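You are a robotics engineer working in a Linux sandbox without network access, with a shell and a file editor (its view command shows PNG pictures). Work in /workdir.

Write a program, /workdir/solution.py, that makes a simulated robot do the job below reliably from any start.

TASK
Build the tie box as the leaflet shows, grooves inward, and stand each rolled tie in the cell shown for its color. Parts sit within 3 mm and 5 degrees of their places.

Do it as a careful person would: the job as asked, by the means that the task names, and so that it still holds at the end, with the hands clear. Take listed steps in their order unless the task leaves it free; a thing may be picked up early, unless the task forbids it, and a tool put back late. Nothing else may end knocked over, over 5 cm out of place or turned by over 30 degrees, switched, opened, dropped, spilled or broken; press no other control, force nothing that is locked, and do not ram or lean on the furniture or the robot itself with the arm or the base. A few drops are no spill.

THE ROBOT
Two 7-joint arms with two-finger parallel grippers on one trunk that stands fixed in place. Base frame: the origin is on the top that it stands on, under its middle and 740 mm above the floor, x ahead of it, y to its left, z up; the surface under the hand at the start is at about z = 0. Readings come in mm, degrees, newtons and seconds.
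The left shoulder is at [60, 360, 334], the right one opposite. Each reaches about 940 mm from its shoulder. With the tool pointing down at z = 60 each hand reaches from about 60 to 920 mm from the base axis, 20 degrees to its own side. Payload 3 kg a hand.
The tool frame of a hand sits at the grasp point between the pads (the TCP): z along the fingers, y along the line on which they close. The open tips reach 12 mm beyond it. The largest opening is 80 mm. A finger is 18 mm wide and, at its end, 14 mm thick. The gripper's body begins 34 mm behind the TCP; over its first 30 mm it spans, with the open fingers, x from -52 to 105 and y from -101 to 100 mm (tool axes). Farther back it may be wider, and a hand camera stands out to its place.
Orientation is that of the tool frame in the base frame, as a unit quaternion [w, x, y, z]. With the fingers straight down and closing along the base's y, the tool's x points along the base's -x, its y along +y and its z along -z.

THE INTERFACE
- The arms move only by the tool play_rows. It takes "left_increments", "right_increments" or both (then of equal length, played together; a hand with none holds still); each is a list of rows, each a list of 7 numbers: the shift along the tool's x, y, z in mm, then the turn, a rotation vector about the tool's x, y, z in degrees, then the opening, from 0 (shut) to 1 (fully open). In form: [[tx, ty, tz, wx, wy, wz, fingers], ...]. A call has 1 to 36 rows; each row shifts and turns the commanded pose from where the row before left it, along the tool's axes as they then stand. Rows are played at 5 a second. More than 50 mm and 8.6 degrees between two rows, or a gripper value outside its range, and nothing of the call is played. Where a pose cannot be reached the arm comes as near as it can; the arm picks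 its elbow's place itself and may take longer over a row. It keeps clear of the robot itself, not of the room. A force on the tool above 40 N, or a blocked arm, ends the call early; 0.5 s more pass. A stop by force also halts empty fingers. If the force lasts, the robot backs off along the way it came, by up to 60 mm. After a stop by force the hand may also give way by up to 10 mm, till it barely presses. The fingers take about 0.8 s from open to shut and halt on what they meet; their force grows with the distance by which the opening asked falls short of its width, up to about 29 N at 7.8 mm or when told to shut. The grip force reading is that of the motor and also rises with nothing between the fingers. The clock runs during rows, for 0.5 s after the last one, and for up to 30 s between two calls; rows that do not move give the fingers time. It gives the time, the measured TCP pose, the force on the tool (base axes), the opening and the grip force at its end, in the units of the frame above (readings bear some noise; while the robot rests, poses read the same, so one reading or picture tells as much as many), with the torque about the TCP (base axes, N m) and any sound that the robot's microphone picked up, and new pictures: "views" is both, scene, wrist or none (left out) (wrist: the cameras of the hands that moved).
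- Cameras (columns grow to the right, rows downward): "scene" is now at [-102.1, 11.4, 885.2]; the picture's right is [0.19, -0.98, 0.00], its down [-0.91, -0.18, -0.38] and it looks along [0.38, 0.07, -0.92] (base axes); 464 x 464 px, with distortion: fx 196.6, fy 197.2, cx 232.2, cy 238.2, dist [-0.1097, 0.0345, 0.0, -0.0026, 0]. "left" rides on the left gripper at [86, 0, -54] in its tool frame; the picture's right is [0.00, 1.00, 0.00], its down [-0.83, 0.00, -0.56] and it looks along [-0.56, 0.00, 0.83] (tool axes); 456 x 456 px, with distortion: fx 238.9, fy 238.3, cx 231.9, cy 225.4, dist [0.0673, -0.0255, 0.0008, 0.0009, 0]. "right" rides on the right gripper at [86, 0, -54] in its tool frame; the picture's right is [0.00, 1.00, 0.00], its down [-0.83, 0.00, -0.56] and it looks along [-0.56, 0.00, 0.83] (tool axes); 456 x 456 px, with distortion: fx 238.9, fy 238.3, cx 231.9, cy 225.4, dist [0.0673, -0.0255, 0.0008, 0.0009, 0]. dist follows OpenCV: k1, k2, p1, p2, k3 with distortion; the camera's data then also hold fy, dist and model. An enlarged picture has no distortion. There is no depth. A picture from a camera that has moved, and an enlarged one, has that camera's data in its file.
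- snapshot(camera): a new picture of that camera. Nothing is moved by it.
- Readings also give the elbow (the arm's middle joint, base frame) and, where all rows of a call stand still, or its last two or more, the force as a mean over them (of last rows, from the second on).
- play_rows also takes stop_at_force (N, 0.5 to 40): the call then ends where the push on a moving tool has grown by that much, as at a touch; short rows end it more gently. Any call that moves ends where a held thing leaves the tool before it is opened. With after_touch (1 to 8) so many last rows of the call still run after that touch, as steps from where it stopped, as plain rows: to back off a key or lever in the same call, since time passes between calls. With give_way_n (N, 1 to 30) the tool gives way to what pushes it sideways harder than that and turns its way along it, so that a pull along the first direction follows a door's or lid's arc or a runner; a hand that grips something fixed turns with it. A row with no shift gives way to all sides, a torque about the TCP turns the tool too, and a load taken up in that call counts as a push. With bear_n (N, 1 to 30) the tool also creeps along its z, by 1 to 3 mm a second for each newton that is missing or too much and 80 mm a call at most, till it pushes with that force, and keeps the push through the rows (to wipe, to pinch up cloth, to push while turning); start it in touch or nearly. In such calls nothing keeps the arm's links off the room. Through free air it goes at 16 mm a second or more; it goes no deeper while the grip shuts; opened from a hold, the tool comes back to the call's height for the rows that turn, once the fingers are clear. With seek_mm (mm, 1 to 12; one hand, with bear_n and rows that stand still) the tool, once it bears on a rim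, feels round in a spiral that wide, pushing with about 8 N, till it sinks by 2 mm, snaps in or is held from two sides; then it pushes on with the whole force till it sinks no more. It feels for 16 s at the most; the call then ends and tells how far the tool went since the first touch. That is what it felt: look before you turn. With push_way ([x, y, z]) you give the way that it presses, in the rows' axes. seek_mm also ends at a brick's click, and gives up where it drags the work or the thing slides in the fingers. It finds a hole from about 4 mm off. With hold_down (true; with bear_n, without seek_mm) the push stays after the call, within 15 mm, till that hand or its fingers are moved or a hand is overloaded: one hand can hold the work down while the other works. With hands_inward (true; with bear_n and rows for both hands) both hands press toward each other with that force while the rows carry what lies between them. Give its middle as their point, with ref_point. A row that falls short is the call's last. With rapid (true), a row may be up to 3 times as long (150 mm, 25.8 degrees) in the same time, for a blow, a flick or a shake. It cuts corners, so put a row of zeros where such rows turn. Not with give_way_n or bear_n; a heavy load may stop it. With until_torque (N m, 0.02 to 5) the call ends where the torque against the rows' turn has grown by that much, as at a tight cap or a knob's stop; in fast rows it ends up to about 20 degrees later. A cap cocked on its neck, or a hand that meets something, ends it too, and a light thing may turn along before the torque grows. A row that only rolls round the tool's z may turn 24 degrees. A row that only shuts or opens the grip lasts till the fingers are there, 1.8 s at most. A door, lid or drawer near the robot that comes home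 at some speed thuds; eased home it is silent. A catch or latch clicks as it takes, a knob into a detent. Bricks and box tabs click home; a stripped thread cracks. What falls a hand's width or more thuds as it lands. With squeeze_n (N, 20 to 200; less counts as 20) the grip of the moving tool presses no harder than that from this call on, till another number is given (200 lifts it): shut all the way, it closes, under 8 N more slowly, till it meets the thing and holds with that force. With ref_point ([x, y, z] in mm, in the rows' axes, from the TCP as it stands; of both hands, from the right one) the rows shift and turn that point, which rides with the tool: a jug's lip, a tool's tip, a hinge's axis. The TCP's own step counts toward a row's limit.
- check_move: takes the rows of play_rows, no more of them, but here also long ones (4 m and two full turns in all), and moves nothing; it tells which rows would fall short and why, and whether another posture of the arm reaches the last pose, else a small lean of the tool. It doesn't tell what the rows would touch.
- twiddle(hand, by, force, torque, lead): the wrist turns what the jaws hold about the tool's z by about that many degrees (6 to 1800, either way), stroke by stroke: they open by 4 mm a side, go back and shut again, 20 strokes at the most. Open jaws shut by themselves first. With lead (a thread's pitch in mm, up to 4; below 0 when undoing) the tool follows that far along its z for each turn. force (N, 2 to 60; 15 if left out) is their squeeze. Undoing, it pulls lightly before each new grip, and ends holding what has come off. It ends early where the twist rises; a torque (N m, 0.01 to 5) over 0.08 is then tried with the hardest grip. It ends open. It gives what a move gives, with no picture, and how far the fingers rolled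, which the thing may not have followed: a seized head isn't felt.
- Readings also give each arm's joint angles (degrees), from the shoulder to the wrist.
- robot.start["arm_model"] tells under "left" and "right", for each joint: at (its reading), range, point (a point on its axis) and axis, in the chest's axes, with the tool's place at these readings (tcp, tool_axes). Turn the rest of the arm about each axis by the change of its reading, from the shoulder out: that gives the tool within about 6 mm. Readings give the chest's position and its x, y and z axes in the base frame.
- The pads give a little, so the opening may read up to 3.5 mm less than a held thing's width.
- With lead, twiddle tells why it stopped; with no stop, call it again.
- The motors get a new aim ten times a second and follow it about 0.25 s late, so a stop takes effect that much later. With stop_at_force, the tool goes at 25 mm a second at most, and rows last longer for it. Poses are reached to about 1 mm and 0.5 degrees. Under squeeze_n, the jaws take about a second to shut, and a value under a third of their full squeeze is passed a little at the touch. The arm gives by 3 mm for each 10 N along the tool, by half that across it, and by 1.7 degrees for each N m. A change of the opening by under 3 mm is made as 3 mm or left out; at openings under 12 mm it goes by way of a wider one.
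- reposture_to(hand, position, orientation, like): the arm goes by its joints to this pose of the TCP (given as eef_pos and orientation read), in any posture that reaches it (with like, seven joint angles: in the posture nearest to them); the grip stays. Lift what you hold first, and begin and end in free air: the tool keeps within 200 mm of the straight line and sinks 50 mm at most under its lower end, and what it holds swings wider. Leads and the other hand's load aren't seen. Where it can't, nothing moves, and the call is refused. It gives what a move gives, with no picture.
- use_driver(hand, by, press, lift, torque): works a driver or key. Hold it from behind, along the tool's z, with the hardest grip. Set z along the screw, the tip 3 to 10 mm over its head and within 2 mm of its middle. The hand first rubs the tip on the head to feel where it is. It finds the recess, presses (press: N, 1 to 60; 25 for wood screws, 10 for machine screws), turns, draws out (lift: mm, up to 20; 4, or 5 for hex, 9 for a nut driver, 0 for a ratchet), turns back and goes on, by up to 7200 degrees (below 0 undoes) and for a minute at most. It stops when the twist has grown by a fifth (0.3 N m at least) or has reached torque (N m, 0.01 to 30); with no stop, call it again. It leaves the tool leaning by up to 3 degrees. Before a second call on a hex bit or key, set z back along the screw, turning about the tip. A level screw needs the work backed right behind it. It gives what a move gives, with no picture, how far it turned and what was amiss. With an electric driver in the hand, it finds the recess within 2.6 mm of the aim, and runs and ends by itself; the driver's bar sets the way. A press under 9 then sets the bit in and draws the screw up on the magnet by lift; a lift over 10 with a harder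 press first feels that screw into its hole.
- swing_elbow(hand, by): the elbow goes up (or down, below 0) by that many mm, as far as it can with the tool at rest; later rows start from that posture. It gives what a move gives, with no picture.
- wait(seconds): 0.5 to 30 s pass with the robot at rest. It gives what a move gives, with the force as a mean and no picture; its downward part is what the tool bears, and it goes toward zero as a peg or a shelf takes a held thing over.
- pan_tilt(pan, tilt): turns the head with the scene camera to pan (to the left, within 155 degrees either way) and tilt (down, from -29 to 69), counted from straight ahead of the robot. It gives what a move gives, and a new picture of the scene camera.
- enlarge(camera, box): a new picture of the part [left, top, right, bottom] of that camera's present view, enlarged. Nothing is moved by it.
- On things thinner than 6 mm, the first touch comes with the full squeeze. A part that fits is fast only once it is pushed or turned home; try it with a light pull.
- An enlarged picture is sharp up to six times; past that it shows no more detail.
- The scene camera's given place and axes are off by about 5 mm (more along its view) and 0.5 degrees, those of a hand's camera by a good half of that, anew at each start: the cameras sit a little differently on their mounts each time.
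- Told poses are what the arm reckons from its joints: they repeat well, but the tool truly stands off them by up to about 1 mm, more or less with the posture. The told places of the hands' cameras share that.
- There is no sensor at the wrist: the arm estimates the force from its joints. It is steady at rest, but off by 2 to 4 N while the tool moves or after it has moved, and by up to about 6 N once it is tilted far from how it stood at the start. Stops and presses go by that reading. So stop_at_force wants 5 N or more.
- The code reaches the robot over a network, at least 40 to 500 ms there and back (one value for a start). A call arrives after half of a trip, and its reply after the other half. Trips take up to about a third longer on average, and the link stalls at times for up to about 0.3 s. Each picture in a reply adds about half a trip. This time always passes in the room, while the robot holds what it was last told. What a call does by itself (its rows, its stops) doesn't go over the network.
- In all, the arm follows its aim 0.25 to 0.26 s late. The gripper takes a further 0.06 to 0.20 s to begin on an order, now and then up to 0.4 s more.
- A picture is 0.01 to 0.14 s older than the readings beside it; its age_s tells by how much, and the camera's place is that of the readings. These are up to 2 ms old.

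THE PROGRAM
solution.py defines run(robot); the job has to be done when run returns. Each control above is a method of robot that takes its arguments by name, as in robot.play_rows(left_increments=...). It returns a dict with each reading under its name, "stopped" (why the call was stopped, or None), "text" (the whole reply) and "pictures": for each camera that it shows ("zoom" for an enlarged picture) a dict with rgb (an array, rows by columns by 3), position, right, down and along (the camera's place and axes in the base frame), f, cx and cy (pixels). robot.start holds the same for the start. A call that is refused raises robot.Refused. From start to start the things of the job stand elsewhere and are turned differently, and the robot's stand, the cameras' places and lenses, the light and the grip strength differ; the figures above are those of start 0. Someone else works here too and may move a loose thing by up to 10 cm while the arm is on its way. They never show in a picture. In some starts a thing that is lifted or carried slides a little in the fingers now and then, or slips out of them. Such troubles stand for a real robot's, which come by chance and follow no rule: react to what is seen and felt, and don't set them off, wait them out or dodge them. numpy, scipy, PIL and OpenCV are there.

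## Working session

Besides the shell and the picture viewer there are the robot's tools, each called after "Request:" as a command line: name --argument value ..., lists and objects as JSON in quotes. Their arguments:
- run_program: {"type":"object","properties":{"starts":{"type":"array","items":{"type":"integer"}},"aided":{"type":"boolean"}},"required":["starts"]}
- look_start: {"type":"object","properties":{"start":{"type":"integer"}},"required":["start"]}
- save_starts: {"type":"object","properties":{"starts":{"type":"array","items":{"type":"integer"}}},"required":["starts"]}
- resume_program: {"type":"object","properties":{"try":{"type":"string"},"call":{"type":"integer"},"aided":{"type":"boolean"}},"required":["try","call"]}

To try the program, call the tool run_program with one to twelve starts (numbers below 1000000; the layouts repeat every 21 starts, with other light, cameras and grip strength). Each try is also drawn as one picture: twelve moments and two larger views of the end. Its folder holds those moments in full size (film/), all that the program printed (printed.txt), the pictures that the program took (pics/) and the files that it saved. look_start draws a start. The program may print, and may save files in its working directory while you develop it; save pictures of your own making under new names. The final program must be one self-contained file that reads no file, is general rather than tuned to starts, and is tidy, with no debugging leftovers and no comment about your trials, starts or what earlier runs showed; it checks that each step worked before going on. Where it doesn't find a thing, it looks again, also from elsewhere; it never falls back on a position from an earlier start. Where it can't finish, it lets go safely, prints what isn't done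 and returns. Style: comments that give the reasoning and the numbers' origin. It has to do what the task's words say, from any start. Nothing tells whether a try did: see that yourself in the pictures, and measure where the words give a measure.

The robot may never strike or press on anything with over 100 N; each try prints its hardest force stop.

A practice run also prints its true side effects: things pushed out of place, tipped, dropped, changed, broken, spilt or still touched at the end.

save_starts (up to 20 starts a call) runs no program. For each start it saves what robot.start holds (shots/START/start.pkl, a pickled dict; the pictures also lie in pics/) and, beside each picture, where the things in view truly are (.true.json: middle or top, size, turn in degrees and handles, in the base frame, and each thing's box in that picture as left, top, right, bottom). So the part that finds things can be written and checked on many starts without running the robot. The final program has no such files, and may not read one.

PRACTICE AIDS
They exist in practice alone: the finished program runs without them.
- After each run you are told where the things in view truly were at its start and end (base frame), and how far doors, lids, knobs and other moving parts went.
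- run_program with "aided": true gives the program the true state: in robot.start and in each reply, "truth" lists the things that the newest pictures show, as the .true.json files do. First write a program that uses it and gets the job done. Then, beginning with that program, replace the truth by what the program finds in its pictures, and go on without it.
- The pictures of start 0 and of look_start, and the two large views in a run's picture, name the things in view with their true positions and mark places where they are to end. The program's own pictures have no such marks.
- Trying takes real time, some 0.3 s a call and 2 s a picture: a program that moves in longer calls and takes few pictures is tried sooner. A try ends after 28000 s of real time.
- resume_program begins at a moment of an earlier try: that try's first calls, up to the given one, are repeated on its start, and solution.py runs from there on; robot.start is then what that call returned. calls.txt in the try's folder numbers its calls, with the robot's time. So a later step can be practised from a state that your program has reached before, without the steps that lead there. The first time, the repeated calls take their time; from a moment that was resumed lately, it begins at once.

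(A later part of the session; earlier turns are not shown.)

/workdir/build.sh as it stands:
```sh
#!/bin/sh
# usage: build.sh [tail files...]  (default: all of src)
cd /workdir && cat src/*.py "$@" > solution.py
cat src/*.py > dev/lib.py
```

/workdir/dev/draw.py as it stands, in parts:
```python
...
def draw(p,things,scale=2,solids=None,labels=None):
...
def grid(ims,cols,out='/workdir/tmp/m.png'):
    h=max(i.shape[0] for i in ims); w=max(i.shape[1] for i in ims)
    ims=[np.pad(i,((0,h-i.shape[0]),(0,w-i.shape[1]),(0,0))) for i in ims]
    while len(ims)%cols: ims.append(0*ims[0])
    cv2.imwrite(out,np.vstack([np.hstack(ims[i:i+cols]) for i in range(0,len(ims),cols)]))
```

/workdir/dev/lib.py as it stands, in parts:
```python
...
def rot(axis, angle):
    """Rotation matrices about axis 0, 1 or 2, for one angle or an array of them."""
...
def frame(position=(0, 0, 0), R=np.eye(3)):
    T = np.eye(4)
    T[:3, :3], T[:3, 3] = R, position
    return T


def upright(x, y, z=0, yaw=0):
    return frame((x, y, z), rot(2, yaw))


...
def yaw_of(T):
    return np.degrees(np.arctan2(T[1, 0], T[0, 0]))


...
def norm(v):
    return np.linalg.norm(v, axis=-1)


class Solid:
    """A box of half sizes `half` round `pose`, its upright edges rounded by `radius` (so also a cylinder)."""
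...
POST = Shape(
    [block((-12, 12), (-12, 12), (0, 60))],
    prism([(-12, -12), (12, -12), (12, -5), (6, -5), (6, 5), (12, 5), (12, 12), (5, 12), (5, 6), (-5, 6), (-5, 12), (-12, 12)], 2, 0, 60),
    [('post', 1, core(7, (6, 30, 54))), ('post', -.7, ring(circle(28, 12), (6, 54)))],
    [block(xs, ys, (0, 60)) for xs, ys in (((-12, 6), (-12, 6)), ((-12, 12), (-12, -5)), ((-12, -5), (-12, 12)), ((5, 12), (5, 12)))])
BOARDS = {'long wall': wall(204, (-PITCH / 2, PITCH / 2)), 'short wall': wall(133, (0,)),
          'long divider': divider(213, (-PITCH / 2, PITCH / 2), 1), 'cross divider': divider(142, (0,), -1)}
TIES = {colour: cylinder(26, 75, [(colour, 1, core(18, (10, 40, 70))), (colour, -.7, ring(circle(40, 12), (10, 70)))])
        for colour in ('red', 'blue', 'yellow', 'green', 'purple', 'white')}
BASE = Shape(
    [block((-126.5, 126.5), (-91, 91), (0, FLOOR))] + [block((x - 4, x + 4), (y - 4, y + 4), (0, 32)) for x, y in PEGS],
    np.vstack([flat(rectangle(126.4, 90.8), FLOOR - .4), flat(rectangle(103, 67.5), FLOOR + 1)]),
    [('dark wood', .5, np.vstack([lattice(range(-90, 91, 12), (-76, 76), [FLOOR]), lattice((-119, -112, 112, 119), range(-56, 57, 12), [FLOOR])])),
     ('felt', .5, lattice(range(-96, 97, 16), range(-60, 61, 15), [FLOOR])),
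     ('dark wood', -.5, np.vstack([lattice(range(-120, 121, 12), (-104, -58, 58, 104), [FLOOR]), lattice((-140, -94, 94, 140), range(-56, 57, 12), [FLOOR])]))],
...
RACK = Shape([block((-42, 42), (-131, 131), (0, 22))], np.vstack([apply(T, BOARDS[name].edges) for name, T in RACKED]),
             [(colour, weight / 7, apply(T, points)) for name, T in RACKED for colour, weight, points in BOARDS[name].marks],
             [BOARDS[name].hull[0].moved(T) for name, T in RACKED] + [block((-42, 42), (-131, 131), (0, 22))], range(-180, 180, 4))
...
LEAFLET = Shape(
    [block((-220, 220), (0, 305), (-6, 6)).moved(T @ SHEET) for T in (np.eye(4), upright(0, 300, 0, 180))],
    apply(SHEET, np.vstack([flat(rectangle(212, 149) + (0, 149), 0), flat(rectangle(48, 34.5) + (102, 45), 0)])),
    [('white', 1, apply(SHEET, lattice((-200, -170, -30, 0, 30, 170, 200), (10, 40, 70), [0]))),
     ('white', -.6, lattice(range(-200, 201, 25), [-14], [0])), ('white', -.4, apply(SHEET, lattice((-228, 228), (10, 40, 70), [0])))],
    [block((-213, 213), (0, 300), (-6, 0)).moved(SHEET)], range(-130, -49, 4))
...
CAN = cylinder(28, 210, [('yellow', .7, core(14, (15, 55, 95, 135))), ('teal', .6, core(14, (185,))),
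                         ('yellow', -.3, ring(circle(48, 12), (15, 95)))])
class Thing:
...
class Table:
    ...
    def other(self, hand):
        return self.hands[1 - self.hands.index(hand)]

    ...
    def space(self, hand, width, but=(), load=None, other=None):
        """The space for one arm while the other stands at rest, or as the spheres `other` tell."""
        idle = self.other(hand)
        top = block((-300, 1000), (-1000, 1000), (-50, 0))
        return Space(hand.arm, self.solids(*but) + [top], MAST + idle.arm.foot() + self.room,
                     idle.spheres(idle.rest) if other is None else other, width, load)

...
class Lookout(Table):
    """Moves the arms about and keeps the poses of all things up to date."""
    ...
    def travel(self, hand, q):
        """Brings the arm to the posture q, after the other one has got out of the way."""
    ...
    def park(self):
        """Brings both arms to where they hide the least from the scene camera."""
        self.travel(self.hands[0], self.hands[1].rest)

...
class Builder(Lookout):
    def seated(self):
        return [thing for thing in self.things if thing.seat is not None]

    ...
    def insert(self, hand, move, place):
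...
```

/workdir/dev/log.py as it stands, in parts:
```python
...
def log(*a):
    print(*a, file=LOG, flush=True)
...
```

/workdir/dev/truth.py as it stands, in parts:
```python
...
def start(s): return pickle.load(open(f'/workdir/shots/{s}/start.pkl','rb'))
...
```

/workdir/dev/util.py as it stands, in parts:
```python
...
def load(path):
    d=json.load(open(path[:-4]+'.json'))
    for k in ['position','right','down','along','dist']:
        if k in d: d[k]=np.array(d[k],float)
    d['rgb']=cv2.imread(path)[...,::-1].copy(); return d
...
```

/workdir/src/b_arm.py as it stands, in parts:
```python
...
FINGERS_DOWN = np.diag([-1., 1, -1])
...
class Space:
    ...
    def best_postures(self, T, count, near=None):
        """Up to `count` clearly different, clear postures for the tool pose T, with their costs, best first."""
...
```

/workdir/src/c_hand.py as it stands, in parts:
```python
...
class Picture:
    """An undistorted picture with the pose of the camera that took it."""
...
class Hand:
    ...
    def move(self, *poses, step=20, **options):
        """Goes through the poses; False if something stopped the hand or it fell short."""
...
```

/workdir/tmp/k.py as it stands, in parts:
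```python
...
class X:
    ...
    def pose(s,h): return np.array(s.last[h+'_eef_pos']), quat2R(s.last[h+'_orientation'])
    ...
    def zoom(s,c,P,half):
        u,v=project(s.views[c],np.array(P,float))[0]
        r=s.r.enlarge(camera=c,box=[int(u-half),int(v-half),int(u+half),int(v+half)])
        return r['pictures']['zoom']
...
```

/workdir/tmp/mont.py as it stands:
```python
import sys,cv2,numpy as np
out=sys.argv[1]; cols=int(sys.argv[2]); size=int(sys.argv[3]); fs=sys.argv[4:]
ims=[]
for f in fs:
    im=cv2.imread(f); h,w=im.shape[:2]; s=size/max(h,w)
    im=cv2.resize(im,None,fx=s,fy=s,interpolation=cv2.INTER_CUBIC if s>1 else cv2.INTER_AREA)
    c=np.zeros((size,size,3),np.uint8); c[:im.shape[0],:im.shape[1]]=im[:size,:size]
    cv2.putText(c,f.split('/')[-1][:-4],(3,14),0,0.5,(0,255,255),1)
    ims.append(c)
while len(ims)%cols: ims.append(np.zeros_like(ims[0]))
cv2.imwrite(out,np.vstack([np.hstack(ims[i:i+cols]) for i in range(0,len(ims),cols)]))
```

```bash
cd /workdir && grep -E 'CAL|rack|leaflet|=====|found|gripped|PECK|LOWER|seat ' runs/014_start9/log.txt | cut -c1-170 | head -120
```

```text
CAL left [-2.5   2.45 -4.02 -0.29 -0.23 -0.05] base [301.37  27.41  -0.05] -175.3 px 0.133 2078 own [0.1  0.04 0.15 0.03 0.02 0.01]
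CAL right [-0.21 -0.79  2.62  0.31 -0.03 -0.24] base [300.73  26.32  -0.32] -174.87 px 0.098 1988 own [0.25 0.24 0.32 0.04 0.04 0.01]
CAL scene [ 0.86  5.91 -1.91  0.52  0.07  0.38] base [300.73  26.32  -0.32] 5.13 px 0.115 255 own [0.   0.01 0.   0.01 0.   0.  ]
rack 0.9700440528634361 [ 9.29  4.97 -0.   -0.    0.   -0.53]
leaflet 1.0 0.9950061219444725 [3 4 5 0 1 2] [ 0.12  6.23  0.2  -0.83  0.42  0.85]
===== corner post left 1 lean 0 [ 0.  0. 51.] [108.5 -73. ]
found corner post 0.91 1328 [-0.7  -0.65  0.   -0.   -0.   -0.18]
gripped 24.0 [-0.15  0.35 -0.5  -0.09 -0.07 -0.14] [ 0.2 -0.1  0. ]
PECK corner post [0. 0. 0.] (0, 0) [-0.16 -0.23  1.96] [-0.27 -0.59 -2.98] IN
LOWER -1.5 [-0.3   0.48  0.96 -0.3   0.58  0.92] [-1.7  2.6  7.8] False
  seat corner post 0.99 356 [-0.28 -0.3  -0.02 -0.08  0.02  0.08]
===== corner post left 0 lean 0 [ 0.  0. 51.] [-108.5  -73. ]
found corner post 0.95 1352 [-1.62  0.36  0.   -0.    0.   -0.3 ]
gripped 24.0 [-0.43 -0.31  0.1  -0.   -0.   -0.29] [ 0.5 -0.2  0.5]
PECK corner post [0. 0. 0.] (0, 0) [ 0.18 -0.43  2.29] [-0.16  0.17 -3.3 ] IN
LOWER -1.5 [-0.3   0.51  0.93 -0.3   0.44  0.86] [ 0.9 -0.5  1.5] True
  seat corner post 0.96 324 [-0.12 -0.17  0.13  0.08 -0.02 -0.51]
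===== corner post left 14 lean 0 [ 0.  0. 51.] [108.5  73. ]
found corner post 0.93 1312 [ 0.3   1.05 -0.   -0.    0.   -0.31]
gripped 24.0 [ 0.05  0.02 -0.1   0.12 -0.23 -0.09] [-0.8  2.1  2.2]
PECK corner post [0. 0. 0.] (0, 0) [0.13 0.59 1.98] [-0.5   0.52 -3.4 ] IN
LOWER -1.5 [0.35 0.02 0.72 0.34 0.06 0.8 ] [-0.1 -0.1  0.8] True
  seat corner post 0.99 344 [-0.3  -0.26  0.04  0.01  0.1  -0.16]
===== corner post right 130 lean 50 [ 0.   0.  55.6] [-108.5   73. ]
found corner post 0.96 1368 [ 1.36 -0.67 -0.   -0.    0.    0.15]
gripped 24.0 [ 0.1   0.2  -0.04 -0.14 -0.05  0.04] [ 1.3 -3.2  2.6]
PECK corner post [0. 0. 0.] (0, 0) [0.22 0.44 2.24] [-0.22  0.24 -3.81] IN
LOWER -1.5 [-0.42  0.3   0.65 -0.42  0.39  0.62] [ 1.1 -2.8  2.2] True
  seat corner post 0.89 248 [-0.11 -0.05 -0.02 -0.05  0.02  0.75]
  seat corner post 0.93 400 [-0.38 -0.3  -0.06 -0.04  0.13  0.27]
  seat corner post 0.93 616 [-0.01  0.02  0.1   0.03 -0.01 -0.22]
  seat corner post 0.92 440 [-0.44 -0.46  0.01 -0.09  0.02  0.02]
  seat corner post 0.95 644 [-0.22 -0.54 -0.01 -0.09 -0.08  0.74]
===== long wall left 90 lean 30 [-16.   0.  44.] [  0. -73.]
rack 0.940406976744186 [ 0.76  0.98  0.   -0.    0.   -0.48]
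found long wall 0.98 852 [ 1.63  1.35 -0.   -0.    0.   -0.41]
gripped 9.0 [-0.18 -0.13  0.36  0.01  0.04 -0.06] [ 0.2 -2.   0.2]
PECK long wall [102.   0.   0.] (0, 0) [-0.04  0.39  2.02] [0.38 0.71 0.08] BLOCKED
PECK long wall [102.   0.   0.] (0, 0) [-0.15  0.11  2.01] [-0.8   0.3  -4.63] IN
PECK long wall [-102.    0.    0.] (0, 0) [-0.25 -0.11  2.23] [ 0.08 -0.21 -3.29] IN
LOWER 41.7 [ 3.35 -0.52 37.34  2.97 -0.43 49.76] [-0.2 -1.3  2.2] False
LOWER 39.7 [ 0.12  0.29 39.49  0.11 -0.25 41.7 ] [ 1.4 -0.1  0.4] False
LOWER 31.2 [ 0.17  0.91 31.14  0.16  0.47 29.25] [ 1.3 -0.2  0.7] False
LOWER 18.2 [ 0.28  0.75 17.95  0.28  0.41 17.87] [ 0.1  0.3 -1.3] False
LOWER 5.9 [1.05 0.68 3.59 1.04 1.01 5.61] [-1.2 -0.2 -0.2] False
LOWER -1.5 [ 0.87  0.72 -0.63  0.87  1.07  0.87] [0.8 0.1 2.1] False
  seat long wall 0.98 464 [ 0.13 -0.1  -0.05 -0.01 -0.02 -0.57]
  seat corner post 0.93 296 [-0.62 -0.74 -0.04  0.01  0.14  0.43]
  seat corner post 0.96 472 [ 0.07 -0.04  0.06 -0.02 -0.02  1.28]
  seat corner post 0.94 448 [-0.49 -0.45 -0.03 -0.13  0.03  0.14]
  seat corner post 0.95 656 [-0.29 -0.75 -0.04 -0.15 -0.12  0.82]
  seat long wall 0.98 664 [-0.15 -0.01  0.02 -0.11 -0.03 -0.33]
===== long wall left 79 lean 10 [16.    0.   42.04] [ 0. 73.]
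rack 0.9453237410071943 [-0.4  -0.16  0.   -0.   -0.    0.15]
found long wall 0.87 848 [-0.49  0.03 -0.   -0.   -0.    0.1 ]
gripped 9.0 [ 0.58 -0.08  0.15  0.01  0.22  0.15] [-0.9 -0.6  0.7]
#242 reposture_to REFUSED it found no way there; nothing moved [ -7.79  -4.9   14.87 162.45 -94.     1.03 -32.53]
PECK long wall [-102.   -0.   -0.] (0, 0) [-0.06  0.09  2.81] [-1.99 -0.    4.09] BLOCKED
PECK long wall [-102.   -0.   -0.] (0, 0) [0.63 0.07 2.72] [ 0.73 -0.18 -4.95] IN
PECK long wall [102.  -0.  -0.] (0, 0) [ 0.2  -0.05  1.66] [ 2.28 -0.15  0.87] BLOCKED
PECK long wall [102.  -0.  -0.] (0, 0) [-0.35 -0.05  2.24] [-0.19 -0.44 -3.5 ] IN
LOWER 39.3 [ 0.5  -0.41 38.98  0.5  -0.38 39.57] [ 0.5 -0.1  0.3] False
LOWER 27.3 [ 1.32 -0.62 24.9   1.28 -0.16 29.18] [-0.3 -0.8  0. ] False
LOWER 15.0 [ 0.04 -0.53 16.85  0.03 -0.37 14.53] [-1.  -1.   0.8] False
LOWER 3.7 [ 1.16 -0.41  3.52  1.16 -0.41  4.61] [-1.9 -1.   0.3] False
LOWER -1.5 [ 1.    0.08 -0.2   0.99  0.01  2.27] [-0.8  0.9  2.3] True
LOWER -1.5 [ 0.52 -0.51 -1.08  0.49 -0.42  2.48] [-1.3  1.1  6.1] True
LOWER -1.5 [ 1.91 -0.22 -0.82  1.89 -0.07  1.91] [ 0.4 -0.5  1.7] True
LOWER -1.5 [1.19 0.21 2.82 1.19 0.04 2.31] [ 0.2  0.5 -1.3] True
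LOWER -1.5 [ 0.36 -0.25 -0.37  0.34 -0.36  2.18] [-0.7  1.2  2.3] True
LOWER -1.5 [ 0.59 -1.05  1.18  0.59 -0.29  2.  ] [ 0.4 -0.3 -0.9] True
LOWER -1.5 [ 1.59 -1.21  1.14  1.59 -0.34  1.42] [-1.3  0.5  2.6] True
  seat long wall 0.98 676 [ 0.36 -0.44  0.06  0.38  0.07  0.1 ]
  seat corner post 0.95 288 [-0.69 -0.69 -0.04 -0.03  0.12  0.46]
  seat corner post 0.98 476 [ 0.06 -0.25  0.03 -0.1  -0.06  1.62]
  seat corner post 0.91 344 [-0.54 -0.49 -0.04 -0.15  0.01 -1.17]
  seat corner post 0.94 504 [-0.31 -0.68 -0.06 -0.13 -0.08  2.14]
  seat long wall 0.98 664 [-0.15 -0.11  0.1  -0.17 -0.04 -0.3 ]
  seat long wall 0.98 704 [ 0.6  -0.79 -0.01  0.5   0.07 -0.01]
===== short wall right 72 lean 20 [19.5   0.   43.05] [108.5   0. ]
rack 0.9728682170542635 [ 0.23 -0.58  0.   -0.    0.    0.28]
found short wall 0.99 856 [ 0.2  -0.49  0.   -0.    0.    0.31]
gripped 8.4 [ 0.42  0.17 -0.33 -0.26 -0.02  0.03] [ 1.  -1.4  1.6]
PECK short wall [66.5  0.   0. ] (0, 0) [0.56 0.13 2.  ] [ 0.74  1.74 -3.14] IN
PECK short wall [-66.5   0.    0. ] (0, 0) [-0.22 -0.09  1.76] [ 0.74  1.23 -2.5 ] IN
LOWER 42.9 [ 0.32  1.45 43.29  0.31  1.38 41.65] [ 1.3 -0.1  1.6] False
LOWER 30.5 [ 0.31  1.72 31.25  0.3   1.49 29.84] [3.9 0.2 0.9] False
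LOWER 18.5 [-0.05  1.6  19.62 -0.05  1.24 18.59] [ 1.1 -0.5  0.5] False
LOWER 7.1 [0.69 1.39 7.38 0.69 1.1  8.72] [ 2.5 -1.   2.2] False
LOWER -1.5 [0.74 1.28 1.7  0.74 1.06 2.2 ] [ 0.6 -2.6  2.6] True
LOWER -1.5 [0.22 1.26 1.51 0.21 1.3  2.25] [ 0.9 -2.1  1. ] True
LOWER -1.5 [0.69 1.26 1.85 0.69 1.16 2.2 ] [ 1.1 -2.5  0.8] True
LOWER -1.5 [0.02 1.   1.71 0.02 1.25 1.78] [ 2.  -1.1 -0.1] True
  seat short wall 0.99 412 [ 0.17 -0.31 -0.02 -0.01  0.03  0.08]
  seat corner post 0.89 284 [-0.57 -1.03 -0.04  0.02  0.19  2.69]
  seat corner post 0.97 452 [-0.11 -0.33  0.05 -0.03 -0.04  1.36]
  seat corner post 0.85 208 [-0.93 -0.46 -0.02 -0.11  0.01 -2.67]
  seat corner post 0.95 348 [-0.62 -0.63 -0.06 -0.18 -0.17  0.76]
  seat long wall 0.86 580 [-0.03 -0.2   0.18 -0.2  -0.05 -0.3 ]
  seat long wall 0.98 568 [ 0.17 -0.88 -0.04  0.58  0.04  0.04]
  seat short wall 1.00 404 [ 0.52  0.14 -0.03 -0.06  0.03  0.05]
===== short wall right 74 lean 0 [22.5  0.  41. ] [-108.5    0. ]
rack 0.9513343799058085 [-0.66 -0.15  0.    0.    0.    0.  ]
found short wall 0.84 796 [-1.26 -0.46 -0.    0.   -0.    0.04]
gripped 9.0 [ 0.25  0.29 -0.2   0.14  0.09  0.06] [ 0.5 -1.   2.2]
PECK short wall [-66.5  -0.   -0. ] (0, 0) [-0.03 -0.61  1.67] [ 1.43 -2.37 -4.55] IN
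PECK short wall [66.5 -0.  -0. ] (0, 0) [-0.4  -0.16  1.78] [-0.27 -0.62 -1.71] IN
LOWER 46.0 [-1.59 -0.14 43.92 -1.59  0.1  45.14] [ 2.2 -1.1  0.8] False
LOWER 32.5 [-3.27 -1.4  33.57 -3.28 -2.57 34.39] [3.8 2.3 5.4] False
LOWER 22.0 [ 1.31 -1.45 21.61  1.27  0.71 24.13] [0.5 3.4 3.4] False
LOWER 13.6 [-5.56  0.31 11.41 -5.57  0.66 13.21] [4.  2.  1.7] False
LOWER -1.5 [-4.01  0.43 -0.53 -4.01 -0.39  0.5 ] [-0.1  4.   3.1] False
  seat short wall 1.00 304 [ 0.02 -0.38 -0.07  0.    0.02 -0.26]
  seat corner post 0.86 240 [ 0.23 -0.57 -0.09 -0.03  0.27  1.32]
  seat corner post 0.86 204 [-0.73 -0.39  0.08 -0.04 -0.09  0.77]
  seat corner post 0.87 268 [-0.82 -0.29 -0.04 -0.05  0.09 -1.22]
  seat corner post 0.82 164 [-0.81 -0.46 -0.06 -0.19 -0.17  1.25]
  seat long wall 0.96 604 [-0.12  0.51  0.24 -0.3  -0.06  0.32]
  seat long wall 1.00 568 [-0.4   0.07 -0.08  0.6   0.   -0.19]
  seat short wall 0.99 412 [ 0.79  0.04 -0.04 -0.04  0.   -0.01]
```

View /workdir/runs/014_start9/film.png

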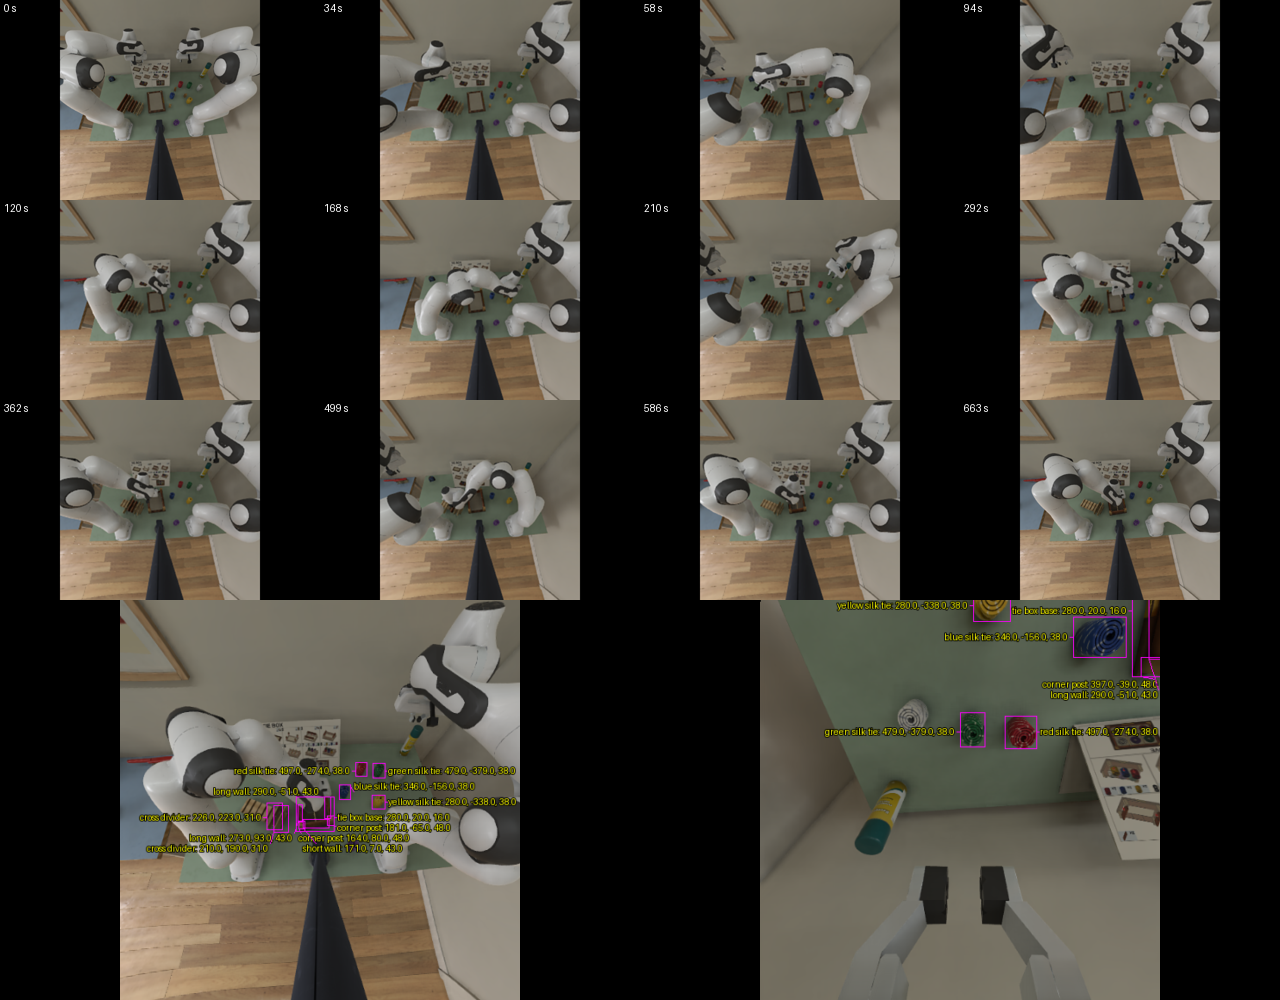

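```bash
cd /workdir && cat > dev/replay.py <<'E'
import sys,glob,pickle,builtins; sys.path.insert(0,'/workdir/dev')
builtins.log=print
from util import *; from truth import *; from draw import *
SH={'corner post':POST,'base':BASE,'rack':RACK,'leaflet':LEAFLET,'spray can':CAN,**BOARDS,**{c+' tie':s for c,s in TIES.items()}}
class R: pass
class Run:
    def __init__(s,run):
        s.dir=f'/workdir/runs/{run}'; s.st={}; f=open(s.dir+'/states.pkl','rb')
        fs=sorted(glob.glob(s.dir+'/pics/*zoom.png'),key=lambda f:int(f.split('/')[-1].split('_')[0]))
        for fn in fs:
            try: d=pickle.load(f)
            except EOFError: break
            d['file']=fn; s.st[d['call']]=d
        s.start=start(0)
    def at(s,call):
        d=s.st[call]; r=R(); r.start=s.start; j=Builder(r); p=Picture(load(d['file'])); p.pose=d['pose']; p.told=d['told']; p.spheres=d['spheres']
        p.screens=[(Solid(a,b,c),m) for a,b,c,m in d['screens']]
        for n,T,place,seat in d['things']:
            t=Thing(n,SH[n],T); t.place,t.seat=place,seat; j.things.append(t)
            if n in('base','rack','leaflet'): setattr(j,n,t)
        hand=None
        for h,(T,q,w,held,ih) in zip(j.hands,d['hands']):
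            h.pose,h.q,h.width,h.in_hand=T,q,w,ih
            if held: h.held=Thing(held,SH[held],T@ih)
            if h.name==d['hand']: hand=h
        return j,hand,p
def show(j,h,p,scale=2):
    ts=[j.base]+j.seated()
    if h and h.held: h.held.pose=h.pose@h.in_hand; ts.append(h.held)
    return draw(p,ts,scale)
E
grep -n -E '=====' runs/014_start9/log.txt | tail -4; awk '/===== short wall right 74/,/===== long div/' runs/014_start9/log.txt | grep -v ' seat' | sed -n '12,75p' | cut -c1-150
```

```text
341:===== long wall left 79 lean 10 [16.    0.   42.04] [ 0. 73.]
497:===== short wall right 72 lean 20 [19.5   0.   43.05] [108.5   0. ]
614:===== short wall right 74 lean 0 [22.5  0.  41. ] [-108.5    0. ]
724:===== long divider left 61 lean 0 [-20.5   0.   37. ] [0. 0.]
#378 t502 rows r 4 [258.9 246.7 112.7] F [-0.9 -1.2 -2.1] w 9.0 
#379 t504 rep r [231. 114. 177.] [ 56.  12.  15. 125.  -7.  57. -31.]  
#380 t506 rep r [192.  -6. 131.] [ 68.  -4.   1. 160.   0.  24. -26.]  
#382 pic right [0, 0, 456, 456]
  load 0.85 464 [-0.12  0.4  -0.4   0.    0.83  0.05] off pads [ 0.    0.4  -0.    0.   -0.    0.05]
  box 0.86 2088 [ 0.61  0.07 -0.66 -0.1   0.07  0.04] z -0.66 tilt 0.12
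#383 t509 rows r 1 [192.4  -3.8 126.3] F [ 0.  -2.   0.1] w 9.0 
#384 pic right [0, 0, 456, 456]
  load 0.90 492 [-0.17  0.07 -0.33 -0.03 -0.05 -0.05] off pads [ 0.    0.46  0.   -0.03  0.    0.  ]
  box 0.89 2004 [ 0.08  0.26 -0.23  0.05  0.01 -0.07] z -0.89 tilt 0.10
  steer [ 0.02 -1.4  -0.63]
#385 t511 rows r 1 [192.4  -4.3 127.1] F [ 0.3 -1.8 -0.3] w 9.0 
  steer [0.29 0.35 0.89]
#386 t512 rows r 1 [192.4  -4.5 125.5] F [-0.2 -1.5  0.2] w 9.0 
  steer [ 0.52  0.33 -0.96]
#387 t513 rows r 1 [192.5  -3.4 126.3] F [ 0.2 -1.8 -0.9] w 9.0 
  steer [-0.64  0.54  0.14]
#388 t514 rows r 1 [192.5  -3.5 126.2] F [ 0.3 -2.1 -0.7] w 9.0 
  steer [-0.55  0.53  0.04]
#389 t515 rows r 1 [192.5  -4.3 126.4] F [ 0.4 -1.7 -0.9] w 9.0 
  steer [0.26 0.45 0.2 ]
#390 t516 rows r 1 [191.4  -4.5 125.9] F [ 0.9 -1.4 -0.7] w 9.0 
  steer [ 0.45 -0.66 -0.56]
#391 t517 rows r 1 [191.5  -3.4 126.5] F [ 0.5 -1.4 -0.9] w 9.0 
  steer [-0.72 -0.46  0.35]
#392 t518 rows r 1 [192.5  -4.  126.2] F [ 0.1 -1.  -0.7] w 9.0 
  steer [-0.05  0.48  0.01]
#393 t519 rows r 1 [192.5  -4.  126.3] F [ 0.1 -1.1 -0.6] w 9.0 
  steer [-0.04  0.48  0.11]
#394 t520 rows r 1 [191.4  -3.9 126.1] F [ 0.1 -0.7 -0.1] w 9.0 
#395 t522 rows r 1 [191.6  -4.3 124.1] F [ 0.1 -1.5  2.1] w 9.0 stopped in row 1 (right hand): the force on the tool changed by as muc stopped in row 
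#396 pic right [0, 0, 456, 456]
  load 0.84 412 [ 1.95 -0.02 -2.44  0.04 -2.14  0.01] off pads [ 0.    0.44 -0.    0.01 -0.    0.01]
  box 0.90 2008 [ 0.21 -0.01  0.07 -0.01 -0.01  0.02] z -0.81 tilt 0.09
PECK short wall [-66.5  -0.   -0. ] (0, 0) [-0.03 -0.61  1.67] [ 1.43 -2.37 -4.55] IN
#397 t523 rows r 1 [192.3  -2.1 121.6] F [-1.3 -4.   3.3] w 9.0 
#398 pic right [0, 0, 456, 456]
  load 0.87 424 [-0.51 -0.14 -0.05  0.02  0.21  0.11] off pads [ 0.    0.31 -0.    0.02 -0.    0.12]
  box 0.71 1668 [-0.15 -0.49  0.51 -0.06  0.01 -0.04] z -0.30 tilt 0.14
  steer [-0.31 -1.3  -0.04]
#399 t525 rows r 1 [192.4  -2.2 121.7] F [-0.4 -2.6  1.7] w 9.0 
  steer [-0.29  0.31 -0.49]
#400 t526 rows r 1 [193.5  -2.1 121.6] F [-0.3 -1.6  0.4] w 9.0 
  steer [-0.23  1.53 -0.52]
#401 t527 rows r 1 [192.5  -2.1 121.4] F [ 0.8 -1.4  0.3] w 9.0 
  steer [-0.33  0.53 -0.72]
#402 t528 rows r 1 [191.5  -3.2 122.4] F [ 1.9 -1.1 -0.3] w 9.0 
  steer [ 0.71 -0.56  0.24]
#403 t529 rows r 1 [191.3  -1.9 122. ] F [ 1.6 -2.   0. ] w 9.0 
  steer [-0.61 -0.64 -0.11]
#404 t530 rows r 1 [191.8  -2.  121.9] F [ 1.2 -1.8 -0.1] w 9.0 
  steer [-0.47 -0.16 -0.22]
#405 t531 rows r 1 [192.5  -2.8 117.1] F [ 1.4 -1.4  0.2] w 9.0 
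#406 pic right [0, 0, 456, 456]
  load 0.90 460 [-1.21  0.12  2.77 -0.03  2.01 -0.07] off pads [ 0.    0.42  0.   -0.    0.    0.05]
  box 0.85 1932 [-0.17 -0.29 -0.34  0.01 -0.09 -0.36] z -0.64 tilt 0.11
PECK short wall [66.5 -0.  -0. ] (0, 0) [-0.4  -0.16  1.78] [-0.27 -0.62 -1.71] IN
#407 t533 rows r 1 [191.4  -5.  105.1] F [ 2.2 -1.1  0.8] w 9.0 
#408 pic right [0, 0, 456, 456]
  load 0.79 372 [-0.29 -0.01 -0.14 -0.01  0.09 -0.02] off pads [ 0.    0.41  0.   -0.02  0.    0.03]
  box 0.73 1712 [-1.62 -1.93  0.9   0.2  -0.05 -0.02] z 0.26 tilt 0.12
LOWER 46.0 [-1.59 -0.14 43.92 -1.59  0.1  45.14] [ 2.2 -1.1  0.8] False
#409 t534 rows r 1 [191.2  -6.2  94.6] F [3.8 2.3 5.4] w 9.0 
#410 pic right [0, 0, 456, 456]
```

```bash
cd /workdir && cat > tmp/v.py <<'E'
import sys; sys.path.insert(0,'dev')
from replay import *
r=Run(sys.argv[1]); cols=int(sys.argv[2]); sc=float(sys.argv[3])
grid([show(*r.at(int(c)),scale=sc) for c in sys.argv[4:]],cols)
E
python tmp/v.py 014_start9 2 2 384 398
```

```text
(no output)
```

View /workdir/tmp/m.png

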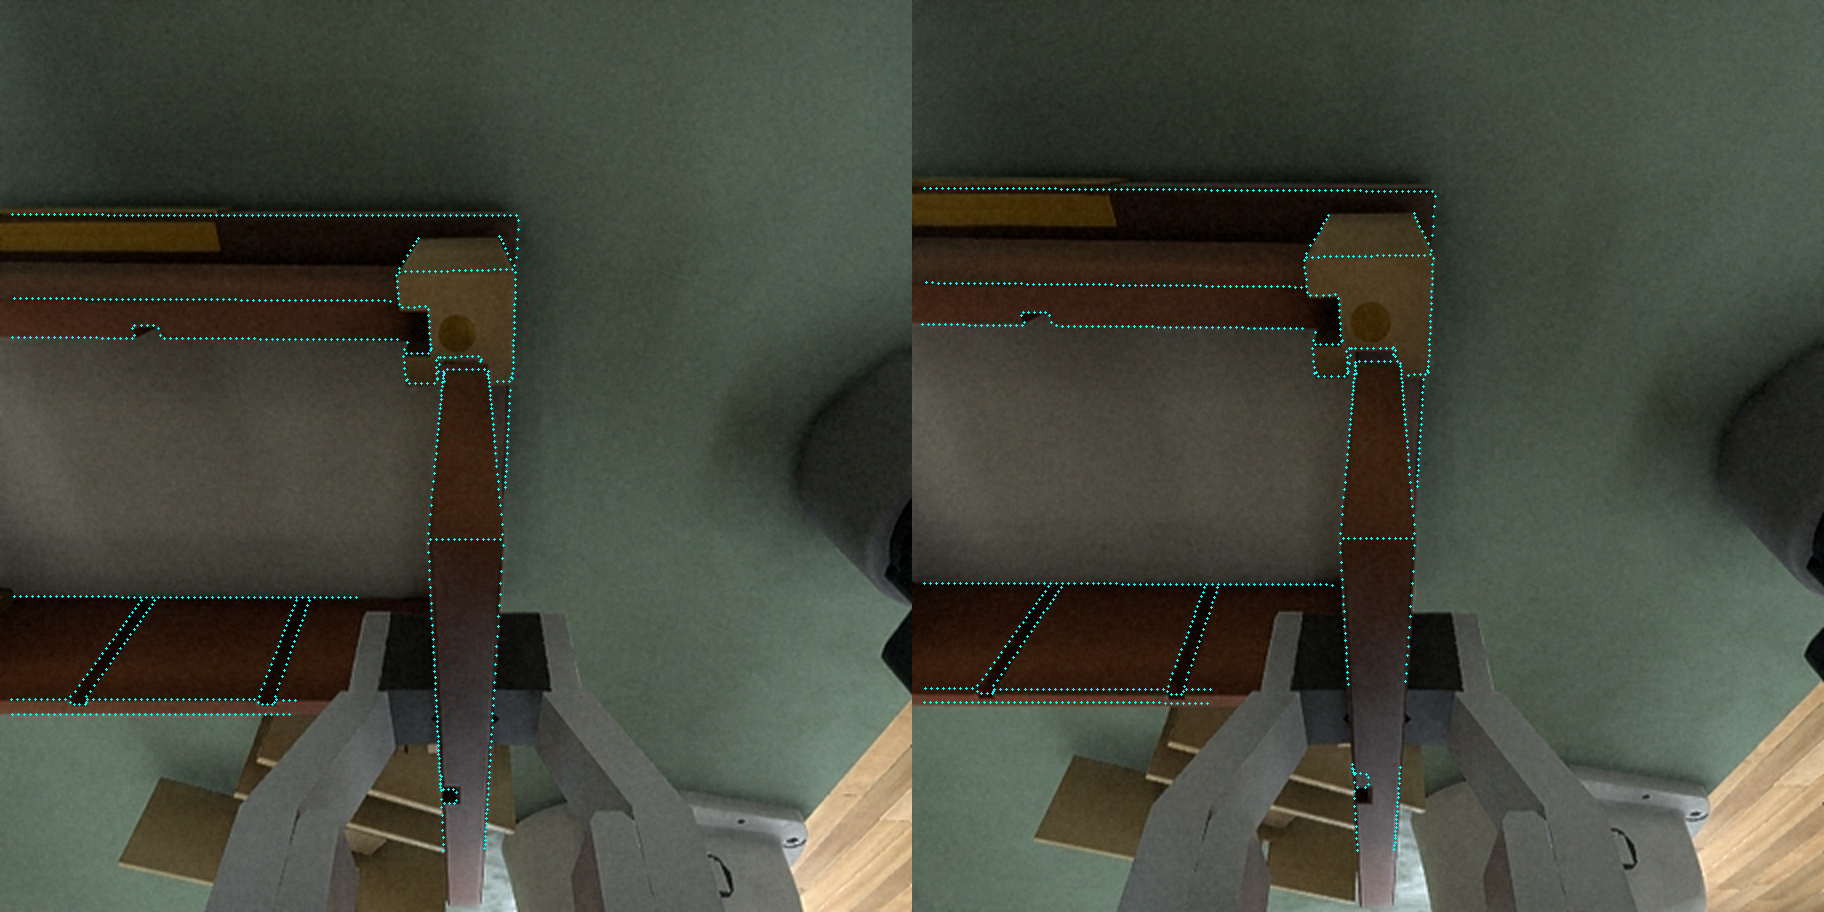

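```bash
cd /workdir && awk '/=====/{n++} n>=4' runs/014_start2/log.txt | cut -c1-220 | head -24; python - <<'E'
import sys; sys.path.insert(0,'dev')
from replay import *
r=Run('014_start17'); j,h,p=r.at(max(r.st))
for t in j.things: print(t.name,t.pose[:3,3],round(yaw_of(t.pose),1))
E
grep -E 'REFUSED' runs/014_start17/log.txt
```

```text
===== corner post right 135 lean 50 [ 0.   0.  55.6] [-108.5  -73. ]
#197 t280 rows r 2 [366.9 310.1 122.2] F [-1.5  0.4 -0.3] w 38.0 
#198 t284 rep r [426. 148. 914.] [ 31.   4.  27.  59. -16.  47. -90.] OFF 3.1 
#199 t286 rep r [-232.  -89. 1154.] [  6. -43.  41.  43. -17.  36. -81.]  
#200 t289 rep r [-291.  252.  709.] [  6. -47.  86.  74. -17.  49. -69.]  
#201 t292 rep r [-310.   93.  129.] [  7. -52. 129. 105. -15.  62. -57.]  
#202 t294 rep r [ 43. 165. 111.] [-17. -49. 120. 124.  -8.  46. -65.]  
#204 pic right [0, 0, 456, 456]
#205 pic right [184, 270, 275, 361]
found corner post 0.85 1212 [-1.05 -0.11  0.   -0.   -0.    0.37]
#206 t298 rows r 1 [ 43.7 164.2 110.8] F [-1.7  2.2 -1. ] w 38.0 
#207 t299 rows r 3 [ 43.8 164.  100.2] F [-1.7  1.5  0.2] w 38.0 
#208 t300 rows r 1 [ 43.1 164.5 110.7] F [-1.2  1.4 -0.9] w 38.0 
Traceback (most recent call last):
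  File "solution.py", line 1563, in run
    j.build()
    ~~~~~~~^^
  File "solution.py", line 1511, in build
    self.fill(name, places)
    ~~~~~~~~~^^^^^^^^^^^^^^
  File "solution.py", line 1502, in fill
    if self.take(parts[i], move):
       ~~~~~~~~~^^^^^^^^^^^^^^^^
  File "solution.py", line 1380, in take
spray can [ 608. -480.    0.] 0.0
leaflet [492. 224.   0.] -94.0
base [320.24 154.07  -0.08] -89.6
rack [324.63 441.28   0.  ] -20.4
cross divider [287.01 340.04   8.  ] -20.4
cross divider [299.55 373.79   8.  ] -20.4
short wall [312.09 407.53   8.  ] -20.4
short wall [324.63 441.28   8.  ] -20.4
long divider [337.17 475.02   8.  ] -20.4
long wall [349.72 508.77   8.  ] -20.4
long wall [362.26 542.51   8.  ] -20.4
red tie [ 163.8  -251.64   -0.  ] -0.0
blue tie [163.78  90.75  -0.  ] 0.0
purple tie [ 528.39 -103.92   -0.  ] 0.0
white tie [316.56 -94.28   0.  ] -0.0
corner post [142.61  25.84   0.  ] -177.7
green tie [ 187.4  -379.07   -0.  ] 0.0
yellow tie [ 415.99 -399.14   -0.  ] 0.0
corner post [392.84 263.22  18.06] -179.3
corner post [394.15  45.82  17.85] 90.3
corner post [247.7   44.84  17.87] 0.4
```

```bash
cd /workdir && cat > dev/exp3.py <<'E'


def run(robot):
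    j=Lookout(robot); L,R=j.hands
    j.park(); out=[]
    rnd=np.random.default_rng(1)
    j.things=[Thing('leaflet',LEAFLET,upright(470,200,0,-90))]
    shown=0
    for h,starts in (R,[((300,60),(60,360)),((200,0),(60,360)),((330,200),(60,360)),((260,-60),(0,0)),((100,-170),(0,0))]),(L,[((300,-60),(60,-360)),((260,60),(0,0)),((380,300),(60,360))]):
      for a,b in starts:
        for k in range(7):
            z=rnd.uniform(135,170); T=frame((*a,z),rot(2,rnd.uniform(-180,180))@FINGERS_DOWN@rot(1,rnd.choice([0,0,15,30])))
            o=j.space(h,80).best_postures(T,1)
            if not o or o[0][0]>70: continue
            try: j.travel(h,o[0][1])
            except Trouble as e: log(e); continue
            d=np.r_[np.array(b)-a,0]; d=d/norm(d)
            for i in range(1,30):
                if not h.move(frame(d*12*i)@T): break
            if shown<6: log(h.text[-900:] if shown==0 else [l for l in h.text.split('\n') if 'short' in l]); shown+=1
            out.append((h.name,h.q,j.other(h).q,h.pose,h.text))
            h.move(T,step=40)
    pickle.dump(out,open('probe.pkl','wb'))
E
./build.sh dev/log.py dev/exp3.py;  python tmp/mont.py tmp/m.png 7 250 shots/{0,1,2,3,4,5,6,7,8,9,10,11,12,13,14,15,16,17,18,19}/pics/*scene.png
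```

```text
(no output)
```

Request:
run_program --starts '[2]'

```text
start 2: the program ran to its end; ended at 1102 s after 917 calls; force stops 0; side effects: none; picture: runs/015_start2/film.png
truly, at the start (base frame, mm): tie box base middle [281.0, 215.0, 16.0], turned -97.0 degrees; corner post middle [419.0, 96.0, 30.0], turned 21.0 degrees; corner post middle [44.0, 165.0, 30.0], turned 89.0 degrees; corner post middle [301.0, -216.0, 30.0], turned 149.0 degrees; corner post middle [405.0, -29.0, 30.0], turned -80.0 degrees; long wall middle [360.0, 601.0, 33.0], turned -34.0 degrees; long wall middle [340.0, 571.0, 33.0], turned -34.0 degrees; long divider middle [320.0, 541.0, 31.0], turned -34.0 degrees; short wall middle [299.0, 511.0, 33.0], turned -34.0 degrees; short wall middle [279.0, 481.0, 33.0], turned -34.0 degrees; cross divider middle [259.0, 452.0, 31.0], turned -34.0 degrees; cross divider middle [239.0, 422.0, 31.0], turned -34.0 degrees; red silk tie middle [234.0, -325.0, 38.0], turned 16.0 degrees; blue silk tie middle [104.0, -47.0, 38.0], turned -120.0 degrees; yellow silk tie middle [268.0, -111.0, 38.0], turned -99.0 degrees; green silk tie middle [161.0, -160.0, 38.0], turned -88.0 degrees
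truly, at the end (base frame, mm): tie box base middle [281.0, 215.0, 16.0], turned -97.0 degrees; corner post middle [419.0, 96.0, 30.0], turned 21.0 degrees; corner post middle [44.0, 165.0, 30.0], turned 89.0 degrees; corner post middle [301.0, -216.0, 30.0], turned 149.0 degrees; corner post middle [405.0, -29.0, 30.0], turned -80.0 degrees; long wall middle [360.0, 601.0, 33.0], turned -34.0 degrees; long wall middle [340.0, 571.0, 33.0], turned -34.0 degrees; long divider middle [320.0, 541.0, 31.0], turned -34.0 degrees; short wall middle [299.0, 511.0, 33.0], turned -34.0 degrees; short wall middle [279.0, 481.0, 33.0], turned -34.0 degrees; cross divider middle [259.0, 452.0, 31.0], turned -34.0 degrees; cross divider middle [239.0, 422.0, 31.0], turned -34.0 degrees; red silk tie middle [234.0, -325.0, 38.0], turned 16.0 degrees; blue silk tie middle [104.0, -47.0, 38.0], turned -120.0 degrees; yellow silk tie middle [268.0, -111.0, 38.0], turned -99.0 degrees; green silk tie middle [161.0, -160.0, 38.0], turned -88.0 degrees
```

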